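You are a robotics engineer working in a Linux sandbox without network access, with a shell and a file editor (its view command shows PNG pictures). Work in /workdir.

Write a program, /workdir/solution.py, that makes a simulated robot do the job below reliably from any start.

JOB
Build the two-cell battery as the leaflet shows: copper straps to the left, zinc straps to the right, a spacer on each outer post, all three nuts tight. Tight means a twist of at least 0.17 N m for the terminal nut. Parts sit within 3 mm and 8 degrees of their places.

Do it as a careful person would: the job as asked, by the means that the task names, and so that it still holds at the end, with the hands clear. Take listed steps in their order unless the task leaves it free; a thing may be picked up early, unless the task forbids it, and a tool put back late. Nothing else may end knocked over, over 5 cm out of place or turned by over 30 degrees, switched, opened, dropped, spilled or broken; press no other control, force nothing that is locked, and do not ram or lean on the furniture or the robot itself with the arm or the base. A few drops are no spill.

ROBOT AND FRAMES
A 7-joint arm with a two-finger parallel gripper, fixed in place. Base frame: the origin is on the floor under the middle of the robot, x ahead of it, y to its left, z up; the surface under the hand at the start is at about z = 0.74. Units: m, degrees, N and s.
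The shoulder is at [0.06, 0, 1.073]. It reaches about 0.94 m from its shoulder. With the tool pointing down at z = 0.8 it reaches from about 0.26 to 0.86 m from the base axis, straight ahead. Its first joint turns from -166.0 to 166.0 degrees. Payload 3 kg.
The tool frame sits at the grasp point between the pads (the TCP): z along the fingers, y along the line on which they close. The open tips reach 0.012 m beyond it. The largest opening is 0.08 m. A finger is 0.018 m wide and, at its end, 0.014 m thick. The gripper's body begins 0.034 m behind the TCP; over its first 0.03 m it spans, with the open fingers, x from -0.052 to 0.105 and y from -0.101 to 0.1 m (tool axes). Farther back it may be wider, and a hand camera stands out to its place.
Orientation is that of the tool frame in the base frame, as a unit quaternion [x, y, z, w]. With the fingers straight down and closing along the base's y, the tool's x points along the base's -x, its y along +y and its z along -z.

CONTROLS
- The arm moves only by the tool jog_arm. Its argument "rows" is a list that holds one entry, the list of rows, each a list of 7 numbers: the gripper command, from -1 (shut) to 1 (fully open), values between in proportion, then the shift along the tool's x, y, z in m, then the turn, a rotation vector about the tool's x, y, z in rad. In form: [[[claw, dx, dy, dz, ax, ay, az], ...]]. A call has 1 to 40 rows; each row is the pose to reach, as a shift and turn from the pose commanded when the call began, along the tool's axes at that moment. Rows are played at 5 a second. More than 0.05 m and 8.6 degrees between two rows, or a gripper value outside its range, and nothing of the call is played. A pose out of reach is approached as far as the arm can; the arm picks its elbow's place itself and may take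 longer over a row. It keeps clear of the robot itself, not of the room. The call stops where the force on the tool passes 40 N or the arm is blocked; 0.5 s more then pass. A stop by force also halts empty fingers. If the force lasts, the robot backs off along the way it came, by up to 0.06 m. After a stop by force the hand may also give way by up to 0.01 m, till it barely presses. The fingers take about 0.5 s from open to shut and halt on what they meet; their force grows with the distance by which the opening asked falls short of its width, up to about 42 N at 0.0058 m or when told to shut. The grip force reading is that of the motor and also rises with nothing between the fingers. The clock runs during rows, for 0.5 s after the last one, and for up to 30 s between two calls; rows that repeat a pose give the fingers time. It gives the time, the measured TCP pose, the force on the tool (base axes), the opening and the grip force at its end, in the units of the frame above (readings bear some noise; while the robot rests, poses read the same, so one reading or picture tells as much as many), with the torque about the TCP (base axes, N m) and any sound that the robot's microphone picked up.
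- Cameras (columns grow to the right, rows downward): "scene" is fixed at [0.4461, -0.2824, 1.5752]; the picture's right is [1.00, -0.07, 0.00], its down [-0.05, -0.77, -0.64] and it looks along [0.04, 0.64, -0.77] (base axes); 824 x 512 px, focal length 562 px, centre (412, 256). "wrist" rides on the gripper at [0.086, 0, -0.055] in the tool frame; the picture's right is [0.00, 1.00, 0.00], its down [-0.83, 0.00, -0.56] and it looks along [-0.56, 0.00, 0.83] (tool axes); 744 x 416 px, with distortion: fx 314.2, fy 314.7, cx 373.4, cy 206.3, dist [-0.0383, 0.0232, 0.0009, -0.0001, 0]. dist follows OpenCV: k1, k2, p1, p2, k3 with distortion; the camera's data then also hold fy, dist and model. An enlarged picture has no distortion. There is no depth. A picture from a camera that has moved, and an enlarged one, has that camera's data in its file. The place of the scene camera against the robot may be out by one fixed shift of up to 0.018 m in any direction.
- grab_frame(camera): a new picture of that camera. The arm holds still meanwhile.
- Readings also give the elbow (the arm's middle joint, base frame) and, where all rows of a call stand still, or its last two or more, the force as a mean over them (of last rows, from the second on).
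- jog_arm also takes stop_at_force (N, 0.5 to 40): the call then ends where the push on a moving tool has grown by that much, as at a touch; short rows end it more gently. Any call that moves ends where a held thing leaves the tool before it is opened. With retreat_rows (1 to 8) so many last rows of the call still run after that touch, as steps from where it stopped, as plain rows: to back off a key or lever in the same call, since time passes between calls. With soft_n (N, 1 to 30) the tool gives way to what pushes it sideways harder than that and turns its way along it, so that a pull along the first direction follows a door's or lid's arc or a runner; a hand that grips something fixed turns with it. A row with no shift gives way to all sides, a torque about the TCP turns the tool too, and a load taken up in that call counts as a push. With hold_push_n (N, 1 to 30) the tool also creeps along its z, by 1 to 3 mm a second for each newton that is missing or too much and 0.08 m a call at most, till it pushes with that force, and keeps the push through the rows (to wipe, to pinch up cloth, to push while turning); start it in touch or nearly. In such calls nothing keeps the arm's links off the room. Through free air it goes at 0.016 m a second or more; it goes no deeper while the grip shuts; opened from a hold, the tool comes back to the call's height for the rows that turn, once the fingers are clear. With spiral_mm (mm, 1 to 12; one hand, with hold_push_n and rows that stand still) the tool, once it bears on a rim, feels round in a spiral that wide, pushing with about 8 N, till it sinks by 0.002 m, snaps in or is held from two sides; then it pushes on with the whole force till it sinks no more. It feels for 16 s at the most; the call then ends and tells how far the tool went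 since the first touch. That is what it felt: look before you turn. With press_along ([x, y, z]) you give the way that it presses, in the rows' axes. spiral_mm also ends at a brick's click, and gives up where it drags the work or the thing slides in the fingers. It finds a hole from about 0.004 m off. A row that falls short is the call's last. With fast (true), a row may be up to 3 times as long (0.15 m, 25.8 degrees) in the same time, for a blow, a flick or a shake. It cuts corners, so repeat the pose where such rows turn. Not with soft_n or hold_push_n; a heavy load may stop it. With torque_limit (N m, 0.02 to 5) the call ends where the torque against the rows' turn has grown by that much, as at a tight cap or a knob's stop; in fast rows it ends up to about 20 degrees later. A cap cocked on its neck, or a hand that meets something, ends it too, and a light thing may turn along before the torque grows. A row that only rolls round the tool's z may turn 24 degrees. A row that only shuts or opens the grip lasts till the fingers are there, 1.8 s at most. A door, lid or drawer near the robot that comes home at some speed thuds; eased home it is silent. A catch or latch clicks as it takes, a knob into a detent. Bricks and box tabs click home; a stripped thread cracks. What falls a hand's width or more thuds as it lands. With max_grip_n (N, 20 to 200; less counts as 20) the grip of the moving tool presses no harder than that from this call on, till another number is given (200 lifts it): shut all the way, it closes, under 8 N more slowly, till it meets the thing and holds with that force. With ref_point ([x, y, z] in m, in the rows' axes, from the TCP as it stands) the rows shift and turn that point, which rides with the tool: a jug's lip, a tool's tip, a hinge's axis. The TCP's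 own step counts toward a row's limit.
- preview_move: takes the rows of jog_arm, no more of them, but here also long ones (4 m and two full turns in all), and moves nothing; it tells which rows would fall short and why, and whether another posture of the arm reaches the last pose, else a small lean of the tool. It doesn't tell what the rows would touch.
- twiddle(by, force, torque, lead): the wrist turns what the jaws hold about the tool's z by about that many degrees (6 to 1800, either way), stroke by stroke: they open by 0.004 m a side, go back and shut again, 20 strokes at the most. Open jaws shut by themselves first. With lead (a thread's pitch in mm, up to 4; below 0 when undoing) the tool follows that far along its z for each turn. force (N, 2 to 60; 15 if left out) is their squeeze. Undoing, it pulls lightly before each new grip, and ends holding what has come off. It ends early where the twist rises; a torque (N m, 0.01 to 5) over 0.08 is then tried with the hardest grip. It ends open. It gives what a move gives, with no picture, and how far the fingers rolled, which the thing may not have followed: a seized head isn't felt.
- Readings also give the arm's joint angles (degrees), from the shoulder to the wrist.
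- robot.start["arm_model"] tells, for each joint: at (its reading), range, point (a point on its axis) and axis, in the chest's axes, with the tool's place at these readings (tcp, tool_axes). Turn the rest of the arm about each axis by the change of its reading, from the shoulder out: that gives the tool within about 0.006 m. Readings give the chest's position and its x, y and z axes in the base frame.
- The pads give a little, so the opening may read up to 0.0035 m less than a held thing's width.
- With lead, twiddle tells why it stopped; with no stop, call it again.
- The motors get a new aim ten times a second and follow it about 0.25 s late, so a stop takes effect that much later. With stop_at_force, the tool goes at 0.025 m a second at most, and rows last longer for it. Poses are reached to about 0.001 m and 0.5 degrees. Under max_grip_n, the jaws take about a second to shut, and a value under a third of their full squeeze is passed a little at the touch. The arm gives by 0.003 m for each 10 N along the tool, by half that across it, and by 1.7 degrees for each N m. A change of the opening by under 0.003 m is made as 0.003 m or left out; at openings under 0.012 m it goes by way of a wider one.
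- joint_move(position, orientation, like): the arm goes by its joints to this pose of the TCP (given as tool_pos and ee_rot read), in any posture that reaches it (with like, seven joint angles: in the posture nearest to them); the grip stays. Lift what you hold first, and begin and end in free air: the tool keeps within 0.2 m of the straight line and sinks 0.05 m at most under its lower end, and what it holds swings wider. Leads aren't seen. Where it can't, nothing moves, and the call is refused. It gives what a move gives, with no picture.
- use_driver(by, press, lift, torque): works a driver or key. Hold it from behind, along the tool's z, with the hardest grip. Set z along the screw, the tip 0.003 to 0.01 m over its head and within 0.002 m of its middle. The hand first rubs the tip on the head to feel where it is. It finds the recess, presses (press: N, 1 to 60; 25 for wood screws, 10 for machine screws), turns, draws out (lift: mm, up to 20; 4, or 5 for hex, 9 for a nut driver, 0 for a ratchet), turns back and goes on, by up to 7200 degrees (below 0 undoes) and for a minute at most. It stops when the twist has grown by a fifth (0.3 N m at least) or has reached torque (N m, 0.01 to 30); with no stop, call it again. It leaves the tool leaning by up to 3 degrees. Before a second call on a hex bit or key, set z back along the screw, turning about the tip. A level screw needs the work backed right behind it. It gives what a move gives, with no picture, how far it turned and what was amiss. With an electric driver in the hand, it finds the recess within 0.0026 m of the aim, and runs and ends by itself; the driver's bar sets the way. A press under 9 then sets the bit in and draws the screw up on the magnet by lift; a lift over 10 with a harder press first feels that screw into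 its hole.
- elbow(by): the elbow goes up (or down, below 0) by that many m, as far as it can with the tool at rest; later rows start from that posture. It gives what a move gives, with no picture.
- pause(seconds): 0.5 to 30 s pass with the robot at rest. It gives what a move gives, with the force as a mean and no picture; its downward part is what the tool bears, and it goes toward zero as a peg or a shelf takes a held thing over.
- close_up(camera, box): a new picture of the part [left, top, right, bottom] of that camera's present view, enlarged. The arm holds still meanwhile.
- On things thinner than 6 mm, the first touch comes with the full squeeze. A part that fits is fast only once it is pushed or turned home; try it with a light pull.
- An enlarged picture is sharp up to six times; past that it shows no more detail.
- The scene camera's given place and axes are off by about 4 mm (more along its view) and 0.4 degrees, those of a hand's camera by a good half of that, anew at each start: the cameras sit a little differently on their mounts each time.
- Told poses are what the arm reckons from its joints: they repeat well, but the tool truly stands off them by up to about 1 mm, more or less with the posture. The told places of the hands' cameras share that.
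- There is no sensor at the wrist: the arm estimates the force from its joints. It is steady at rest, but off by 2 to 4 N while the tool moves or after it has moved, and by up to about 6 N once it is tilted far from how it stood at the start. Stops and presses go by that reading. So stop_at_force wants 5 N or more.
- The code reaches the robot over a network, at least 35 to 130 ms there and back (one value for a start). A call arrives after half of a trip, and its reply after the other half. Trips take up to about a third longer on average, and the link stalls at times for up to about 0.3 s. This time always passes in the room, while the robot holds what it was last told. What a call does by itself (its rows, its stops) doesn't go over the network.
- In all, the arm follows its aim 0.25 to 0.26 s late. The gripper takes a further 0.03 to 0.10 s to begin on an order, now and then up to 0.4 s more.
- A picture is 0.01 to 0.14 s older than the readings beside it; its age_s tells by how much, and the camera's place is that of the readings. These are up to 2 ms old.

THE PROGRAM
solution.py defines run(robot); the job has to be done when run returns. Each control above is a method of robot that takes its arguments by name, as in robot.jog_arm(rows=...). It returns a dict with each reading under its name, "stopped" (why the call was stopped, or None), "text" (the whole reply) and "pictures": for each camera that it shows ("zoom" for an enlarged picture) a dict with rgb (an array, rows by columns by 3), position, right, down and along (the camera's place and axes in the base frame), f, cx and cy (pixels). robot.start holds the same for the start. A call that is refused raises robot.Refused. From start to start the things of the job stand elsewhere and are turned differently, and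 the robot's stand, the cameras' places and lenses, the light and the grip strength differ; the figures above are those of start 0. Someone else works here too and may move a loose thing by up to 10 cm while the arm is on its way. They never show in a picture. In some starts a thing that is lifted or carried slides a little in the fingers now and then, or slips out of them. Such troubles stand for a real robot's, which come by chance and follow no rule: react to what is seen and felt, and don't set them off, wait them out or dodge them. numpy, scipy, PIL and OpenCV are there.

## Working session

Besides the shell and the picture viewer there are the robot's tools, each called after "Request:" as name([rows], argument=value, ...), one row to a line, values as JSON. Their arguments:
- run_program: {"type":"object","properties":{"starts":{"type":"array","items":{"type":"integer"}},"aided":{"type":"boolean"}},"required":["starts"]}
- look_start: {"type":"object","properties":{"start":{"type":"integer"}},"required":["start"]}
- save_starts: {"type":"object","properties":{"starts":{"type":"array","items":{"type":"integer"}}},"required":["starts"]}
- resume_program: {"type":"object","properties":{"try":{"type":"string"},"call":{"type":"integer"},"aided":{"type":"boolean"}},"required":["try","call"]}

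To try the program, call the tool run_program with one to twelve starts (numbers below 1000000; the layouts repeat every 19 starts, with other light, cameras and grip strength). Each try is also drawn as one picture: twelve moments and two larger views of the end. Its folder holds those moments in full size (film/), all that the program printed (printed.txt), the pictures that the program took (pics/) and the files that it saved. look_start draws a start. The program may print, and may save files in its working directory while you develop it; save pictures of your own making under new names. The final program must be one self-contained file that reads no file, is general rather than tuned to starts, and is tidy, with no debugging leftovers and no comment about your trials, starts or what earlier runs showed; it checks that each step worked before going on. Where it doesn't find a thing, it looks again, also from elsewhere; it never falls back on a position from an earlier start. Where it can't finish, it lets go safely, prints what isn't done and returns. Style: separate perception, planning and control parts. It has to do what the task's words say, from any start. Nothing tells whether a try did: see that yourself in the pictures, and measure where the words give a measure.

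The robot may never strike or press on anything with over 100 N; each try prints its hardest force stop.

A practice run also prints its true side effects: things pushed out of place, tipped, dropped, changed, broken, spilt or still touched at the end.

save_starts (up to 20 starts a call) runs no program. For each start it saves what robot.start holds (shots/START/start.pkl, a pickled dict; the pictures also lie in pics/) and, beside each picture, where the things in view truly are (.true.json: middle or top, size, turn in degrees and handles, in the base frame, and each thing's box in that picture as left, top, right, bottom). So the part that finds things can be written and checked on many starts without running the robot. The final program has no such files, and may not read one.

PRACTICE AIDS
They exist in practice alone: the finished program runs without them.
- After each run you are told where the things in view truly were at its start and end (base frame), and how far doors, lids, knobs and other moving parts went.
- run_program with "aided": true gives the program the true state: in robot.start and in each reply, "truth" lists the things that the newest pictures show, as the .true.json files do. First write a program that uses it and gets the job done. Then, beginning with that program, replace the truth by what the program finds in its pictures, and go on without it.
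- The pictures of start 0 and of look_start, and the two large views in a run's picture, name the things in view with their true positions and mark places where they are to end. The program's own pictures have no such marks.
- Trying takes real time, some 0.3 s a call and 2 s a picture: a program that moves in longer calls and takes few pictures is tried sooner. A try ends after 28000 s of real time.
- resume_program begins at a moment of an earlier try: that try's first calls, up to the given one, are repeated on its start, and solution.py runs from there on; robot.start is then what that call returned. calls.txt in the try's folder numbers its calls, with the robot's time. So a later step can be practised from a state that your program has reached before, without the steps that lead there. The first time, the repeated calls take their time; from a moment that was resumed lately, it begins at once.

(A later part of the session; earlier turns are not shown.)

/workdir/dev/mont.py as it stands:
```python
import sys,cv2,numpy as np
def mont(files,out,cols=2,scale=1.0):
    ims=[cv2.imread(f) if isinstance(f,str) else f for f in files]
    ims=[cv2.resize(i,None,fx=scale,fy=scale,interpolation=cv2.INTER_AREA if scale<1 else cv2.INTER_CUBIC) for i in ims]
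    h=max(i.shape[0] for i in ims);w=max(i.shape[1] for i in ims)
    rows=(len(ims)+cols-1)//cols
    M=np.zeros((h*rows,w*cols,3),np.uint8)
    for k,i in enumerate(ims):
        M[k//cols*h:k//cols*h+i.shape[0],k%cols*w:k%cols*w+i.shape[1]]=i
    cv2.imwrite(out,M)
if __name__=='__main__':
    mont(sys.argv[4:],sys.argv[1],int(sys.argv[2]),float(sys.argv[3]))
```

View /tmp/a.png

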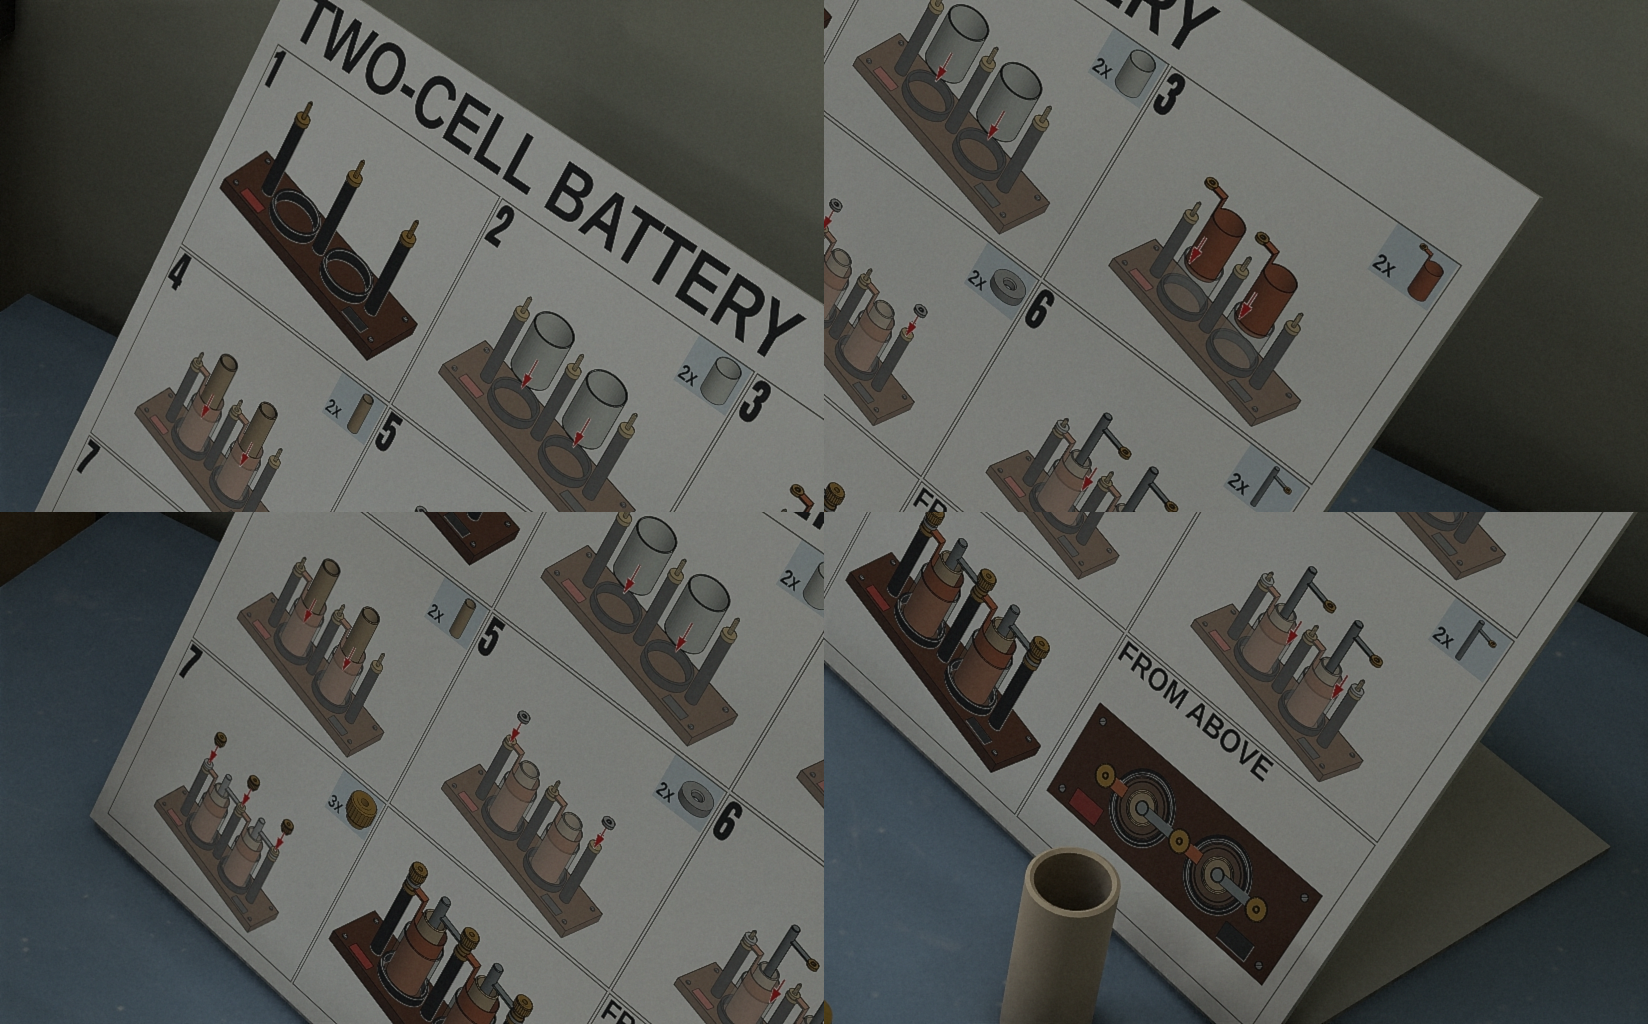

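View /tmp/b.png

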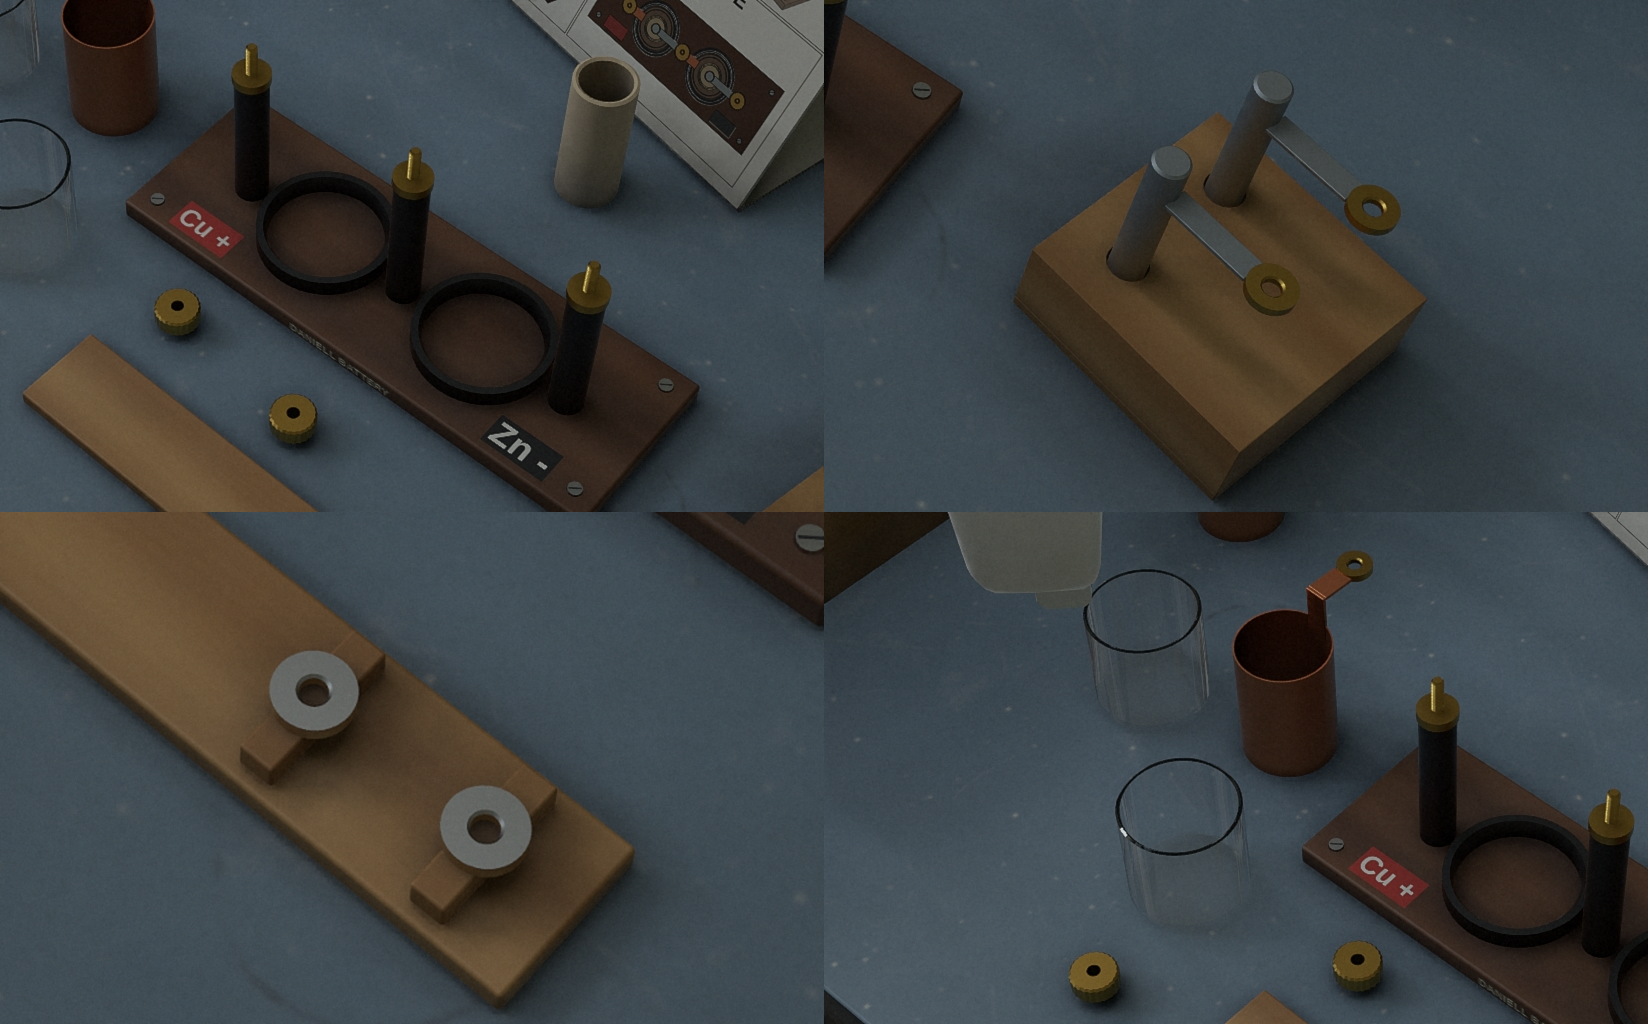

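```bash
cd /workdir; python3 dev/mont.py /tmp/a.png 3 0.8 shots/{1,2,3,4,5,6,7,8,9,10,11,12}/pics/000_wrist.png; python3 - <<'E'
import json,numpy as np
for s in range(19):
    T={}
    for c in('scene','wrist'):
        for t in json.load(open(f'/workdir/shots/{s}/pics/000_{c}.true.json'))['things']:
            T[(t['name'],tuple(t['centre']))]=t
    out=[]
    for (n,c),t in sorted(T.items()):
        out.append('%s(%.2f,%.2f r%.2f%s%s)'%(n.split()[-1][:3],c[0],c[1],np.hypot(c[0]-.06,c[1]),' y%d'%t['yaw'] if n in('zinc rod','parts board') else '',' z%.3f'%t['foot_top_z'][0] if n=='terminal nut' and t['foot_top_z'][0]!=.74 else ''))
    print(s,len(T),' '.join(out))
    if s==0: S=set()
    S|={(t['name'],tuple(t['size']),tuple(t['foot_top_z'])) for t in T.values()}
for x in sorted(S):print(x)
E
```

```text
0 14 jar(0.35,0.50 r0.58) jar(0.37,0.37 r0.48) sle(0.39,0.62 r0.70) sle(0.44,0.47 r0.60) boa(0.48,0.19 r0.46 y-46) pot(0.56,0.01 r0.50) pot(0.67,0.38 r0.72) was(0.51,0.15 r0.48) was(0.55,0.12 r0.50) nut(0.33,0.31 r0.41) nut(0.45,0.31 r0.50) nut(0.50,0.24 r0.50) rod(0.75,0.12 r0.70 y-58) rod(0.80,0.15 r0.75 y-58)
1 15 jar(0.10,0.59 r0.59) jar(0.24,0.57 r0.60) sle(0.34,0.30 r0.42) sle(0.54,0.53 r0.72) boa(0.40,0.36 r0.49 y-45) pot(0.52,0.22 r0.51) pot(0.71,0.45 r0.79) blo(0.67,0.31 r0.68) was(0.43,0.32 r0.49) was(0.47,0.28 r0.50) nut(0.35,0.50 r0.58) nut(0.38,0.44 r0.55) nut(0.42,0.39 r0.52 z0.738) rod(0.64,0.30 r0.66 y-72) rod(0.69,0.32 r0.71 y-72)
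2 14 jar(0.19,0.47 r0.49) jar(0.28,0.22 r0.31) sle(0.26,0.38 r0.43) sle(0.40,0.59 r0.68) boa(0.44,0.17 r0.42 y-45) pot(0.53,0.17 r0.50) pot(0.58,0.08 r0.52) was(0.47,0.14 r0.44) was(0.51,0.10 r0.46) nut(0.30,0.29 r0.37) nut(0.35,0.33 r0.44) nut(0.37,0.14 r0.34) rod(0.70,0.23 r0.68 y-47) rod(0.74,0.26 r0.73 y-47)
3 15 jar(0.17,0.52 r0.53) jar(0.23,0.44 r0.47) sle(0.37,0.66 r0.73) sle(0.60,0.44 r0.69) boa(0.40,0.28 r0.44 y-45) pot(0.56,0.05 r0.50) pot(0.73,0.30 r0.73) blo(0.60,0.17 r0.56) was(0.43,0.25 r0.45) was(0.47,0.21 r0.46) nut(0.28,0.30 r0.37) nut(0.33,0.55 r0.61) nut(0.40,0.36 r0.49) rod(0.58,0.16 r0.54 y-64) rod(0.62,0.18 r0.59 y-64)
4 15 jar(0.26,0.55 r0.59) jar(0.54,0.60 r0.77) sle(0.31,0.71 r0.75) sle(0.44,0.69 r0.79) pot(0.58,0.11 r0.53) pot(0.78,0.42 r0.83) spe(-0.01,0.79 r0.79) was(0.54,0.29 r0.56) was(0.57,0.26 r0.57) nut(0.36,0.51 r0.60) nut(0.41,0.48 r0.59) nut(0.48,0.26 r0.50) tra(0.15,0.88 r0.89) rod(0.69,0.30 r0.70 y-53) rod(0.74,0.33 r0.75 y-53)
5 13 jar(0.27,0.62 r0.66) jar(0.38,0.41 r0.52) sle(0.36,0.54 r0.62) sle(0.51,0.66 r0.80) pot(0.44,0.36 r0.52) pot(0.61,0.26 r0.61) was(0.54,0.36 r0.60) was(0.57,0.32 r0.61) nut(0.48,0.49 r0.65) nut(0.53,0.47 r0.66 z0.736) nut(0.63,0.33 r0.66) rod(0.83,0.37 r0.85 y-70) rod(0.88,0.39 r0.90 y-70)
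6 14 jar(0.16,0.47 r0.48) jar(0.20,0.36 r0.39) sle(0.23,0.59 r0.61) sle(0.36,0.42 r0.52) boa(0.47,0.21 r0.45 y-52) pot(0.63,0.02 r0.57) pot(0.66,0.28 r0.66) was(0.50,0.17 r0.47) was(0.53,0.13 r0.48) nut(0.27,0.32 r0.38) nut(0.38,0.13 r0.34) nut(0.43,0.23 r0.44 z0.748) rod(0.70,0.16 r0.66 y-54) rod(0.74,0.19 r0.71 y-54)
7 16 wei(0.76,-0.06 r0.71) jar(0.49,-0.43 r0.61) jar(0.62,-0.29 r0.63) sle(0.31,-0.25 r0.35) sle(0.41,-0.16 r0.38) pot(0.08,-0.65 r0.65) pot(0.15,-0.37 r0.38) spe(0.68,0.11 r0.63) was(0.12,-0.48 r0.49) was(0.15,-0.45 r0.46) nut(0.17,-0.53 r0.54) nut(0.24,-0.35 r0.39 z0.748) nut(0.25,-0.45 r0.49) tra(0.78,-0.04 r0.72) rod(0.34,-0.60 r0.66 y-133) rod(0.37,-0.63 r0.71 y-133)
8 14 jar(0.18,0.49 r0.50) jar(0.52,0.06 r0.46) sle(0.31,0.47 r0.53) sle(0.32,0.63 r0.68) boa(0.50,0.25 r0.50 y-51) pot(0.62,0.37 r0.67) pot(0.66,0.03 r0.60) was(0.53,0.21 r0.52) was(0.56,0.17 r0.53) nut(0.35,0.27 r0.40) nut(0.41,0.23 r0.41) nut(0.42,0.17 r0.40) rod(0.71,0.22 r0.69 y-82) rod(0.77,0.23 r0.74 y-82)
9 14 jar(0.20,0.49 r0.51) jar(0.50,0.55 r0.71) sle(0.30,0.61 r0.66) sle(0.59,0.47 r0.71) boa(0.51,0.23 r0.51 y-43) pot(0.64,0.23 r0.62) pot(0.65,0.39 r0.71) was(0.55,0.20 r0.53) was(0.59,0.16 r0.55) nut(0.42,0.24 r0.43) nut(0.46,0.34 r0.52 z0.735) nut(0.47,0.27 r0.49 z0.748) rod(0.78,0.26 r0.76 y-45) rod(0.82,0.29 r0.81 y-45)
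10 16 wei(0.09,0.73 r0.73) jar(0.12,0.46 r0.47) jar(0.41,0.52 r0.63) sle(0.20,0.37 r0.39) sle(0.29,0.60 r0.64) pot(0.46,0.10 r0.41) pot(0.53,0.41 r0.62) spe(-0.08,0.64 r0.66) was(0.48,0.20 r0.46) was(0.51,0.16 r0.48) nut(0.29,0.33 r0.40) nut(0.37,0.20 r0.37) nut(0.38,0.31 r0.45 z0.748) tra(0.08,0.74 r0.74) rod(0.72,0.15 r0.68 y-42) rod(0.75,0.19 r0.72 y-42)
11 14 jar(0.13,0.62 r0.63) jar(0.29,0.47 r0.53) sle(0.33,0.62 r0.68) sle(0.49,0.54 r0.69) boa(0.40,0.33 r0.47 y-42) pot(0.51,0.32 r0.56) pot(0.59,0.24 r0.58) was(0.44,0.29 r0.48) was(0.48,0.26 r0.49) nut(0.19,0.51 r0.52) nut(0.33,0.30 r0.40) nut(0.47,0.36 r0.54) rod(0.70,0.36 r0.74 y-14) rod(0.71,0.41 r0.77 y-14)
12 13 jar(0.14,0.68 r0.68) jar(0.32,0.68 r0.72) sle(0.29,0.83 r0.86) sle(0.52,0.60 r0.75) pot(0.63,0.55 r0.79) pot(0.67,0.15 r0.62) was(0.40,0.45 r0.56) was(0.43,0.41 r0.55) nut(0.26,0.46 r0.50) nut(0.32,0.41 r0.48) nut(0.47,0.33 r0.53) rod(0.69,0.34 r0.72 y-46) rod(0.73,0.37 r0.77 y-46)
13 16 wei(0.02,0.80 r0.80) jar(0.10,0.49 r0.49) jar(0.23,0.54 r0.56) sle(0.34,0.64 r0.70) sle(0.42,0.55 r0.66) pot(0.44,0.24 r0.45) pot(0.49,0.21 r0.48) spe(-0.15,0.71 r0.74) was(0.33,0.26 r0.37) was(0.37,0.22 r0.38) nut(0.24,0.34 r0.39 z0.748) nut(0.29,0.39 r0.45) nut(0.34,0.35 r0.45) tra(0.01,0.81 r0.81) rod(0.64,0.29 r0.65 y-28) rod(0.66,0.33 r0.69 y-28)
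14 14 jar(0.10,0.63 r0.63) jar(0.20,0.68 r0.69) sle(0.53,0.70 r0.84) sle(0.59,0.59 r0.79) boa(0.45,0.39 r0.55 y-52) pot(0.63,0.25 r0.62) pot(0.69,0.57 r0.85) was(0.48,0.35 r0.55) was(0.51,0.31 r0.55) nut(0.25,0.47 r0.51) nut(0.28,0.57 r0.61) nut(0.32,0.42 r0.49) rod(0.71,0.38 r0.75 y-62) rod(0.76,0.41 r0.81 y-62)
15 14 jar(0.20,0.47 r0.49) jar(0.31,0.43 r0.50) sle(0.23,0.59 r0.61) sle(0.35,0.53 r0.61) boa(0.49,0.31 r0.54 y-44) pot(0.63,0.08 r0.57) pot(0.68,0.41 r0.74) was(0.53,0.28 r0.55) was(0.57,0.24 r0.56) nut(0.34,0.37 r0.46) nut(0.43,0.29 r0.47) nut(0.50,0.17 r0.47) rod(0.82,0.26 r0.80 y-42) rod(0.85,0.30 r0.85 y-42)
16 14 jar(0.15,0.53 r0.54) jar(0.39,0.55 r0.64) sle(0.27,0.51 r0.55) sle(0.34,0.73 r0.78) boa(0.43,0.32 r0.49 y-45) pot(0.67,0.06 r0.61) pot(0.77,0.20 r0.74) was(0.47,0.28 r0.50) was(0.50,0.25 r0.51) nut(0.26,0.40 r0.45) nut(0.29,0.43 r0.49) nut(0.55,0.28 r0.56) rod(0.75,0.31 r0.76 y-50) rod(0.79,0.34 r0.81 y-50)
17 13 jar(0.20,0.61 r0.62) jar(0.31,0.75 r0.79) sle(0.39,0.57 r0.66) sle(0.49,0.74 r0.86) pot(0.31,0.50 r0.56) pot(0.64,0.19 r0.61) was(0.56,0.33 r0.60) was(0.60,0.29 r0.62) nut(0.40,0.32 r0.46) nut(0.43,0.49 r0.62) nut(0.50,0.37 r0.58 z0.748) rod(0.78,0.37 r0.81 y-38) rod(0.81,0.41 r0.86 y-38)
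18 13 jar(0.32,0.43 r0.50) jar(0.37,0.33 r0.45) sle(0.41,0.67 r0.75) sle(0.56,0.58 r0.77) pot(0.62,0.13 r0.58) pot(0.91,0.31 r0.91) was(0.54,0.29 r0.56) was(0.57,0.26 r0.57) nut(0.45,0.37 r0.54 z0.748) nut(0.47,0.27 r0.49) nut(0.52,0.40 r0.61) rod(0.72,0.14 r0.67 y-34) rod(0.74,0.19 r0.71 y-34)
('20 g calibration weight', (0.013, 0.013, 0.021), (0.905, 0.926))
('battery jar', (0.059, 0.059, 0.058), (0.74, 0.798))
('copper sleeve', (0.084, 0.049, 0.09), (0.74, 0.83))
('parts board', (0.25, 0.048, 0.016), (0.74, 0.756))
('porous pot', (0.034, 0.034, 0.082), (0.74, 0.822))
('rod block', (0.1, 0.1, 0.04), (0.74, 0.78))
('safety spectacles', (0.147, 0.147, 0.048), (0.9, 0.948))
('spacer washer', (0.02, 0.02, 0.004), (0.756, 0.76))
('terminal nut', (0.023, 0.023, 0.014), (0.735, 0.767))
('terminal nut', (0.023, 0.023, 0.014), (0.736, 0.764))
('terminal nut', (0.023, 0.023, 0.014), (0.738, 0.759))
('terminal nut', (0.023, 0.023, 0.014), (0.74, 0.754))
('terminal nut', (0.023, 0.023, 0.014), (0.748, 0.762))
('weight tray', (0.16, 0.075, 0.014), (0.9, 0.914))
('zinc rod', (0.066, 0.018, 0.105), (0.745, 0.85))
```

View /tmp/a.png

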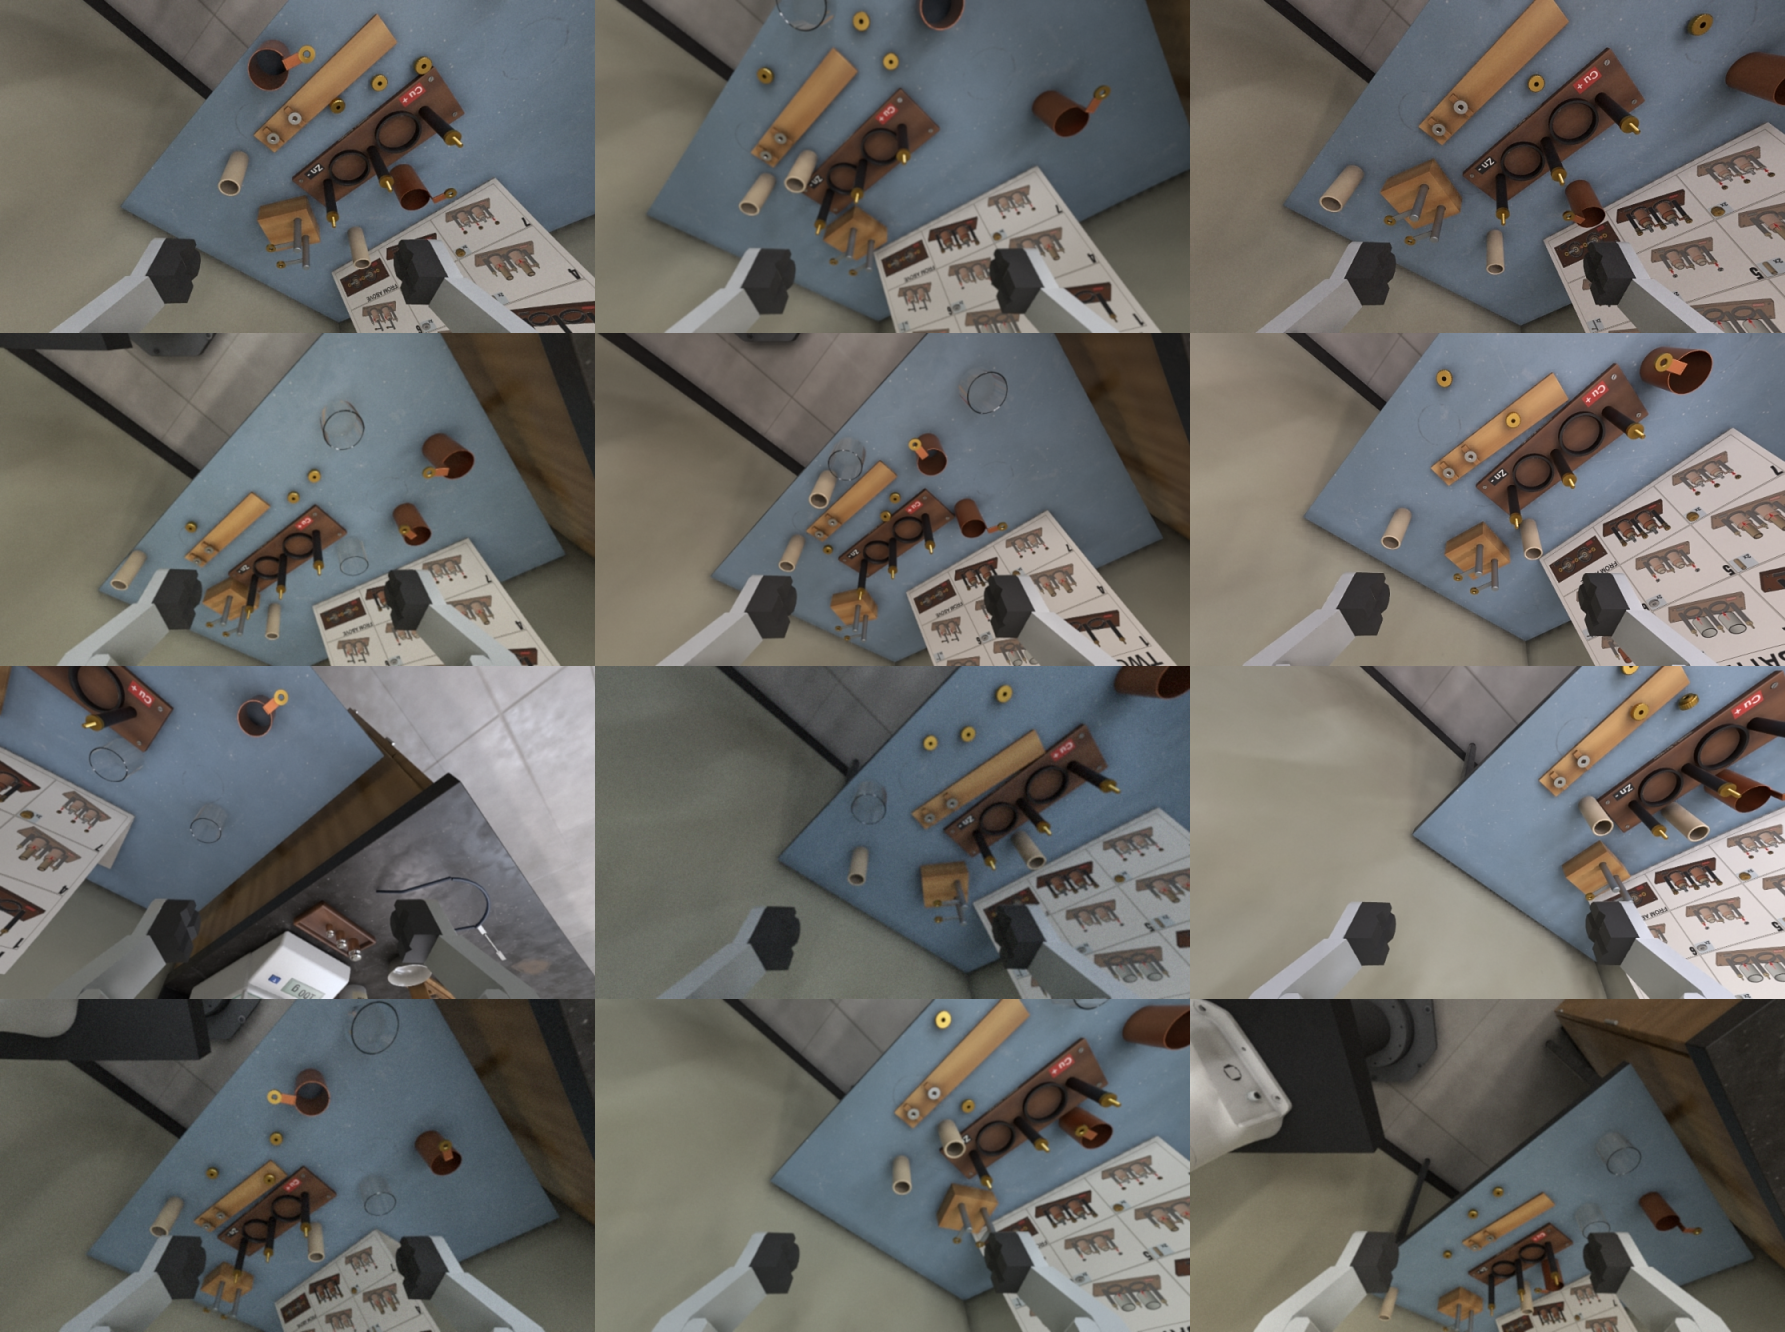

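Request:
save_starts(starts=[19,20,24,26,28,37,43,56])

```text
shots/19: start.pkl, pics/000_scene.true.json, pics/000_wrist.true.json
shots/20: start.pkl, pics/000_scene.true.json, pics/000_wrist.true.json
shots/24: start.pkl, pics/000_scene.true.json, pics/000_wrist.true.json
shots/26: start.pkl, pics/000_scene.true.json, pics/000_wrist.true.json
shots/28: start.pkl, pics/000_scene.true.json, pics/000_wrist.true.json
shots/37: start.pkl, pics/000_scene.true.json, pics/000_wrist.true.json
shots/43: start.pkl, pics/000_scene.true.json, pics/000_wrist.true.json
shots/56: start.pkl, pics/000_scene.true.json, pics/000_wrist.true.json
```

```bash
cd /workdir; python3 - <<'E'
import json,numpy as np,pickle
for s in [0,19,1,20,5,24,43,7,26,9,28,18,37,56]:
    T={}
    for c in('scene','wrist'):
        for t in json.load(open(f'/workdir/shots/{s}/pics/000_{c}.true.json'))['things']:
            T[(t['name'],tuple(t['centre']))]=t
    st=pickle.load(open(f'/workdir/shots/{s}/start.pkl','rb'))
    print(s,st['tool_pos'],st['pictures']['scene']['position'],[(c,t['tilt'],t['yaw']) for (n,c),t in sorted(T.items()) if n=='terminal nut'])
E
```

```text
0 [0.3606, 0.2808, 1.0844] [ 0.4461 -0.2824  1.5752] [((0.329, 0.309, 0.747), 0, 9.0), ((0.451, 0.307, 0.747), 0, 159.0), ((0.503, 0.24, 0.747), 0, 42.0)]
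19 [0.4601, 0.0883, 1.0957] [-0.0998  0.5741  1.5015] [((0.33, 0.309, 0.747), 0, 9.0), ((0.451, 0.306, 0.747), 0, 159.0), ((0.503, 0.24, 0.747), 0, 42.0)]
1 [0.3589, 0.3266, 1.0688] [-0.3193  0.714   1.4682] [((0.355, 0.502, 0.747), 0, -53.0), ((0.38, 0.444, 0.747), 0, 144.0), ((0.416, 0.385, 0.749), 14, 28.0)]
20 [0.171, 0.3745, 1.0968] [-0.3474  0.6365  1.4673] [((0.355, 0.502, 0.747), 0, -53.0), ((0.38, 0.444, 0.747), 0, 144.0), ((0.415, 0.386, 0.749), 14, 28.0)]
5 [0.2779, 0.486, 1.1289] [-0.2169  0.6785  1.4434] [((0.482, 0.492, 0.747), 0, -136.0), ((0.528, 0.472, 0.75), 28, -173.0), ((0.633, 0.329, 0.747), 0, 175.0)]
24 [0.4072, 0.211, 1.0693] [-0.1269  0.4446  1.6063] [((0.482, 0.492, 0.747), 0, -136.0), ((0.528, 0.473, 0.75), 28, -173.0), ((0.633, 0.33, 0.747), 0, 175.0)]
43 [0.4794, 0.0757, 1.091] [-0.2687  0.5799  1.4099] [((0.482, 0.492, 0.747), 0, -136.0), ((0.528, 0.472, 0.75), 28, -173.0), ((0.633, 0.329, 0.747), 0, 175.0)]
7 [0.4334, -0.1149, 1.1417] [ 0.0406 -0.284   2.1013] [((0.166, -0.527, 0.747), 0, 18.0), ((0.241, -0.346, 0.755), 0, -168.0), ((0.251, -0.449, 0.747), 0, -92.0)]
26 [0.5154, -0.1317, 1.0684] [ 0.0783 -0.3825  1.7559] [((0.166, -0.527, 0.747), 0, 18.0), ((0.241, -0.346, 0.755), 0, -168.0), ((0.251, -0.449, 0.747), 0, -92.0)]
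9 [0.4968, 0.0406, 1.1112] [-0.1516  0.4674  1.5629] [((0.417, 0.237, 0.747), 0, -37.0), ((0.462, 0.337, 0.751), 90, 134.0), ((0.475, 0.266, 0.755), 0, -43.0)]
28 [0.4199, 0.0589, 1.1441] [-0.1427  0.6978  1.4821] [((0.417, 0.237, 0.747), 0, -37.0), ((0.462, 0.337, 0.751), 90, 134.0), ((0.475, 0.266, 0.755), 0, -43.0)]
18 [0.1613, 0.4228, 1.0685] [-0.041   0.7761  1.5346] [((0.453, 0.366, 0.755), 0, 172.0), ((0.467, 0.267, 0.747), 0, -121.0), ((0.518, 0.396, 0.747), 0, -173.0)]
37 [0.2268, 0.4021, 1.043] [-0.0828  0.8235  1.4509] [((0.453, 0.366, 0.755), 0, 172.0), ((0.467, 0.267, 0.747), 0, -121.0), ((0.518, 0.396, 0.747), 0, -173.0)]
56 [0.2351, 0.469, 1.0962] [-0.085   0.8193  1.4522] [((0.453, 0.365, 0.755), 0, 172.0), ((0.467, 0.266, 0.747), 0, -122.0), ((0.518, 0.396, 0.747), 0, -173.0)]
```

```bash
cd /workdir; cat > dev/lib.py <<'E'
import numpy as np, cv2, pickle
from scipy.spatial.transform import Rotation as Rot
def down(psi, tilt=0.0):
    """tool pointing down, camera looking along azimuth psi (deg); tilt>0 swings fingers toward psi"""
    R0=np.diag([-1.,1,-1])
    return Rot.from_euler('z',psi,degrees=True).as_matrix()@Rot.from_euler('y',-tilt,degrees=True).as_matrix()@R0
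def claw(w): return float(np.clip(w/0.04-1,-1,1))
class Arm:
    def __init__(s,robot):
        s.robot=robot; s.g=1.0; s.n=0; s.log=[]; s.truth=None; s.take(robot.start)
        if s.r['width']<0.07: s.g=-1.0
    def take(s,r):
        s.r=r; s.p=np.array(r['tool_pos']); s.R=Rot.from_quat(r['ee_rot']).as_matrix(); return r
    def rows(s,p,R,step=0.04,ang=8.0,g=None,hold=0):
        d=s.R.T@(np.array(p)-s.p); rv=Rot.from_matrix(s.R.T@R).as_rotvec()
        n=max(1,int(np.ceil(max(np.linalg.norm(d)/step,np.degrees(np.linalg.norm(rv))/ang))))
        if g is not None: s.g=g
        return [[s.g,*map(float,d*k/n),*map(float,rv*k/n)] for k in list(range(1,n+1))+[n]*hold]
    def go(s,p,R=None,step=0.04,ang=8.0,g=None,hold=1,**kw):
        R=s.R if R is None else R
        while True:
            rows=s.rows(p,R,step,ang,g,hold)
            r=s.take(s.robot.jog_arm(rows=[rows[:40]],**kw))
            if len(rows)<=40+hold or r['stopped']: break
        e=s.p-p
        print('go t=%.1f'%r['t'],np.round(p,4),'err mm',np.round(e*1e3,1),'ang %.2f'%np.degrees(Rot.from_matrix(s.R.T@R).magnitude()),'F',r['wrist_force'],'w',r['width'],r['grip_force'],'j',r['joint angles'],r['stopped'],[k for k in r if k not in STD], list(r['pictures']))
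        return r
    def grip(s,g,**kw):
        s.g=g
        r=s.take(s.robot.jog_arm(rows=[[[g,0,0,0,0,0,0]]],**kw)); print('grip',g,r['t'],r['width'],r['grip_force'],r['wrist_force'],r['stopped']); return r
    def pic(s,name,box=None,cam='wrist'):
        r=s.robot.grab_frame(camera=cam) if box is None else s.robot.close_up(camera=cam,box=[float(b) for b in box])
        p=dict(r['pictures'][cam if box is None else 'zoom']); p['tp']=s.p.copy(); p['tR']=s.R.copy(); p['truth']=r.get('truth'); p['w']=s.r['width']
        cv2.imwrite(name+'.png',p['rgb'][:,:,::-1]); q=dict(p); del q['rgb']; pickle.dump(q,open(name+'.pkl','wb'))
        return p
    def zoom(s,name,P,rad,cam='wrist'):
        if cam=='wrist':
            c=s.p+s.R@[.086,0,-.055]; M=s.R@np.array([[0,1,0],[-.8264,0,-.563],[-.563,0,.8264]]).T; f,cx,cy=314.2,373.4,206.3; W,H=744,416
        else:
            q=s.robot.start['pictures']['scene']; c=q['position']; M=np.c_[q['right'],q['down'],q['along']]; f,cx,cy=q['f'],q['cx'],q['cy']; W,H=824,512
        x=M.T@(np.array(P)-c); u=f*x[0]/x[2]+cx; v=f*x[1]/x[2]+cy; r=f*rad/x[2]
        return s.pic(name,[max(0,u-r),max(0,v-r),min(W,u+r),min(H,v+r)],cam)
STD={'stopped','text','t','tool_pos','ee_rot','wrist_force','moment','width','grip_force','joint angles','elbow','chest position','chest axes','pictures','truth','scene','wrist'}
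def load(name):
    p=pickle.load(open(name+'.pkl','rb')); p['rgb']=cv2.imread(name+'.png')[:,:,::-1].copy(); return p
def proj(p,P):
    M=np.c_[p['right'],p['down'],p['along']]; x=(np.array(P)-p['position'])@M
    a=x[...,:2]/x[...,2:]
    if 'dist' in p:
        k1,k2,p1,p2,k3=p['dist']; r2=(a**2).sum(-1,keepdims=True); X,Y=a[...,:1],a[...,1:]
        a=a*(1+k1*r2+k2*r2*r2)+np.concatenate([2*p1*X*Y+p2*(r2+2*X*X),p1*(r2+2*Y*Y)+2*p2*X*Y],-1)
    return a*[p['f'],p.get('fy',p['f'])]+[p['cx'],p['cy']]
def ray(p,uv):
    K=np.array([[p['f'],0,p['cx']],[0,p.get('fy',p['f']),p['cy']],[0,0,1]])
    a=cv2.undistortPoints(np.array(uv,float).reshape(-1,1,2),K,np.array(p.get('dist',np.zeros(5)))).reshape(-1,2)
    return (np.c_[a,np.ones(len(a))]@np.c_[p['right'],p['down'],p['along']].T).squeeze()
def onz(p,uv,z):
    d=ray(p,uv); return p['position']+d*((z-p['position'][2])/d[...,2:])
E
python3 - <<'E'
import sys; sys.path.insert(0,'/workdir/dev')
from lib import *
st=pickle.load(open('/workdir/shots/0/start.pkl','rb')); p=st['pictures']['wrist']
for uv in [(458,213),(394,262),(344,300)]: print(onz(p,uv,0.845))
for uv in [(420,204),(370,244)]: print(onz(p,uv,0.76))
E
cat > solution.py <<'E'
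import sys; sys.path.insert(0,'/workdir/dev')
from lib import *
def run(robot):
    a=Arm(robot)
    C=np.array([0.573,0.304,0.85])
    u=np.array([np.cos(np.radians(-45)),np.sin(np.radians(-45)),0])
    a.go([C[0],C[1],1.05],down(0))
    k=0
    for psi in (-45,0,45,90,135):
        for h in (0.11,):
            a.go(C+[0,0,h],down(psi),hold=2)
            a.pic(f'b{k}')
            a.zoom(f'b{k}m',C,0.025)
            a.zoom(f'b{k}l',C-u*.1,0.025)
            a.zoom(f'b{k}r',C+u*.1,0.025)
            k+=1
    a.go([C[0],C[1],1.0],down(45))
    a.pic('hand',[0,0,824,512],'scene')
    a.go([.436,.468,.92],down(42))
    a.pic('sl0'); a.zoom('sl0z',[.436,.468,.80],0.06)
    a.go([.436,.468,.92],down(132))
    a.pic('sl1'); a.zoom('sl1z',[.436,.468,.80],0.06)
    a.go([.373,.368,.92],down(45))
    a.pic('jar0'); a.zoom('jar0z',[.373,.368,.78],0.05)
    a.go([.329,.309,.82],down(-45))
    a.pic('nut0'); a.zoom('nut0z',[.329,.309,.75],0.02)
    a.zoom('hand2',a.p+[0,0,.04],0.12,'scene')
    a.go([.329,.309,.92],down(-45))
    a.go([.511,.155,.92],down(-45))
    a.go([.511,.155,.83],down(-45))
    a.pic('wa0'); a.zoom('wa0z',[.511,.155,.76],0.03)
    a.go([.511,.155,.95],down(-45))
    a.go([.751,.125,.95],down(32))
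    a.pic('rod0'); a.zoom('rod0z',[.751,.125,.82],0.06)
    a.go([.751,.125,.95],down(122))
    a.pic('rod1'); a.zoom('rod1z',[.751,.125,.82],0.06)
    print(a.r['text'])
E
```

```text
[0.48399667 0.37835516 0.845     ]
[0.56146023 0.30763    0.845     ]
[0.63614765 0.23930356 0.845     ]
[0.52862965 0.34863871 0.76      ]
[0.60515056 0.27563943 0.76      ]
```

```bash
cd /workdir; sed -i 's/C=np.array(\[0.573,0.304,0.85\])/C=np.array([0.562,0.308,0.85])/; s/radians(-45)/radians(-42.5)/g' solution.py
```

```text
(no output)
```

Request:
run_program(starts=[0], aided=true)

```text
start 0: the program ran to its end; ended at 44 s after 53 calls; force stops 0; side effects: none; picture: runs/004_start0/film.png
truly, at the start (base frame, m): battery jar middle [0.373, 0.368, 0.769], turned 110.0 degrees; copper sleeve middle [0.436, 0.468, 0.785], turned -138.0 degrees; porous pot middle [0.671, 0.38, 0.781], turned -132.0 degrees; zinc rod middle [0.751, 0.125, 0.797], turned -58.0 degrees; spacer washer middle [0.511, 0.155, 0.758], turned -46.0 degrees; battery jar middle [0.354, 0.496, 0.769], turned -52.0 degrees; copper sleeve middle [0.387, 0.617, 0.785], turned 36.0 degrees; porous pot middle [0.56, 0.009, 0.781], turned 111.0 degrees; zinc rod middle [0.795, 0.153, 0.797], turned -58.0 degrees; spacer washer middle [0.545, 0.119, 0.758], turned -46.0 degrees; terminal nut middle [0.451, 0.307, 0.747], turned 159.0 degrees; terminal nut middle [0.329, 0.309, 0.747], turned 9.0 degrees; terminal nut middle [0.503, 0.24, 0.747], turned 42.0 degrees; parts board middle [0.476, 0.191, 0.748], turned -46.0 degrees
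truly, at the end (base frame, m): battery jar middle [0.373, 0.368, 0.769], turned 110.0 degrees; copper sleeve middle [0.436, 0.468, 0.785], turned -138.0 degrees; porous pot middle [0.671, 0.38, 0.781], turned -132.0 degrees; zinc rod middle [0.751, 0.125, 0.797], turned -58.0 degrees; spacer washer middle [0.511, 0.155, 0.758], turned -46.0 degrees; battery jar middle [0.354, 0.496, 0.769], turned -52.0 degrees; porous pot middle [0.56, 0.009, 0.781], turned 111.0 degrees; zinc rod middle [0.795, 0.153, 0.797], turned -58.0 degrees; spacer washer middle [0.545, 0.119, 0.758], turned -46.0 degrees; terminal nut middle [0.451, 0.307, 0.747], turned 159.0 degrees; terminal nut middle [0.329, 0.309, 0.747], turned 9.0 degrees; terminal nut middle [0.503, 0.24, 0.747], turned 42.0 degrees; rod block middle [0.772, 0.139, 0.76], turned -58.0 degrees; parts board middle [0.476, 0.191, 0.748], turned -46.0 degrees
ang 0.28 F [0.6, 1.0, -1.0] w 0.0799 0.1 j [27.9, 11.3, 3.9, 114.9, -1.0, 53.8, -13.0] None ["joints allow a turn about the tool's z of"] []
go t=20.5 [0.436 0.468 0.92 ] err mm [-0.5  0.6  0.2] ang 0.09 F [0.0, 1.3, -0.9] w 0.0799 0.1 j [41.2, 20.0, 10.4, 115.6, -5.1, 44.8, 12.6] None ["joints allow a turn about the tool's z of"] []
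go t=23.9 [0.436 0.468 0.92 ] err mm [ 1.  -0.2 -0.2] ang 0.43 F [-0.2, 0.8, 0.3] w 0.0799 0.1 j [30.2, 21.3, 21.9, 115.5, -10.9, 45.2, -73.2] None ["joints allow a turn about the tool's z of"] []
go t=27.1 [0.373 0.368 0.92 ] err mm [0.3 0.  0.7] ang 0.36 F [0.5, 0.9, 0.7] w 0.0799 0.0 j [34.7, 3.0, 14.8, 139.9, -1.6, 37.5, 5.9] None ["joints allow a turn about the tool's z of"] []
go t=30.5 [0.329 0.309 0.82 ] err mm [ 0.1 -0.6 -0.3] ang 0.34 F [1.4, 0.8, -1.3] w 0.0799 0.0 j [41.2, 9.4, 6.9, 154.3, -4.0, 16.2, 96.6] None ["joints allow a turn about the tool's z of"] []
go t=32.2 [0.329 0.309 0.92 ] err mm [0.2 0.4 0.3] ang 0.40 F [0.3, 0.3, -0.9] w 0.0799 0.0 j [40.4, -8.1, 8.9, 153.5, 2.4, 34.8, 92.1] None ["joints allow a turn about the tool's z of"] []
go t=34.2 [0.511 0.155 0.92 ] err mm [-0.4 -1.6 -0.8] ang 0.38 F [-0.9, 1.3, -1.4] w 0.0799 0.1 j [25.2, 1.9, -6.4, 141.7, 0.6, 36.2, 63.7] None ["joints allow a turn about the tool's z of"] []
go t=35.6 [0.511 0.155 0.83 ] err mm [-0.6  0.   0.3] ang 0.33 F [-0.6, -0.6, -1.1] w 0.0799 0.0 j [27.5, 15.0, -7.8, 141.8, 5.3, 23.4, 60.4] None ["joints allow a turn about the tool's z of"] []
go t=37.1 [0.511 0.155 0.95 ] err mm [0.3 1.2 0.1] ang 0.23 F [0.4, 1.0, -0.8] w 0.0799 0.1 j [28.2, -1.5, -9.1, 140.2, -0.3, 41.3, 64.1] None ["joints allow a turn about the tool's z of"] []
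go t=39.9 [0.751 0.125 0.95 ] err mm [ 0.1  0.1 -0.4] ang 0.26 F [0.5, -0.7, -0.6] w 0.0799 0.0 j [12.6, 34.0, -2.8, 87.9, 1.6, 58.3, -22.7] None ["joints allow a turn about the tool's z of"] []
go t=43.3 [0.751 0.125 0.95 ] err mm [-0.2  0.5  0.1] ang 0.23 F [0.4, -0.2, -1.0] w 0.0799 0.0 j [1.3, 34.4, 11.1, 87.9, -7.3, 58.6, -107.8] None ["joints allow a turn about the tool's z of"] []
t: 43.3
tool_pos: [0.7508, 0.1255, 0.9501]
ee_rot: [0.875, -0.483, 0.0, 0.001]
wrist_force: [0.4, -0.2, -1.0]
moment: [-0.02, 0.0, 0.02]
width: 0.0799
grip_force: 0.0
joint angles: [1.3, 34.4, 11.1, 87.9, -7.3, 58.6, -107.8]
elbow: [0.3051, 0.0221, 1.2881]
joints allow a turn about the tool's z of: [250.0, -110.0]
chest position: [-0.0001, -0.0001, 1.073]
chest axes: [[1.0, 0.0, 0.0], [0.0, 1.0, 0.0], [0.0, 0.0, 1.0]]
```

```bash
cd /workdir/runs/004_start0; python3 ../../dev/mont.py /tmp/a.png 2 1 b0.png b0m.png b2.png b2m.png sl0z.png sl1z.png;  python3 ../../dev/mont.py /tmp/b.png 2 1 nut0.png nut0z.png wa0z.png hand2.png rod0z.png jar0z.png
```

```text
(no output)
```

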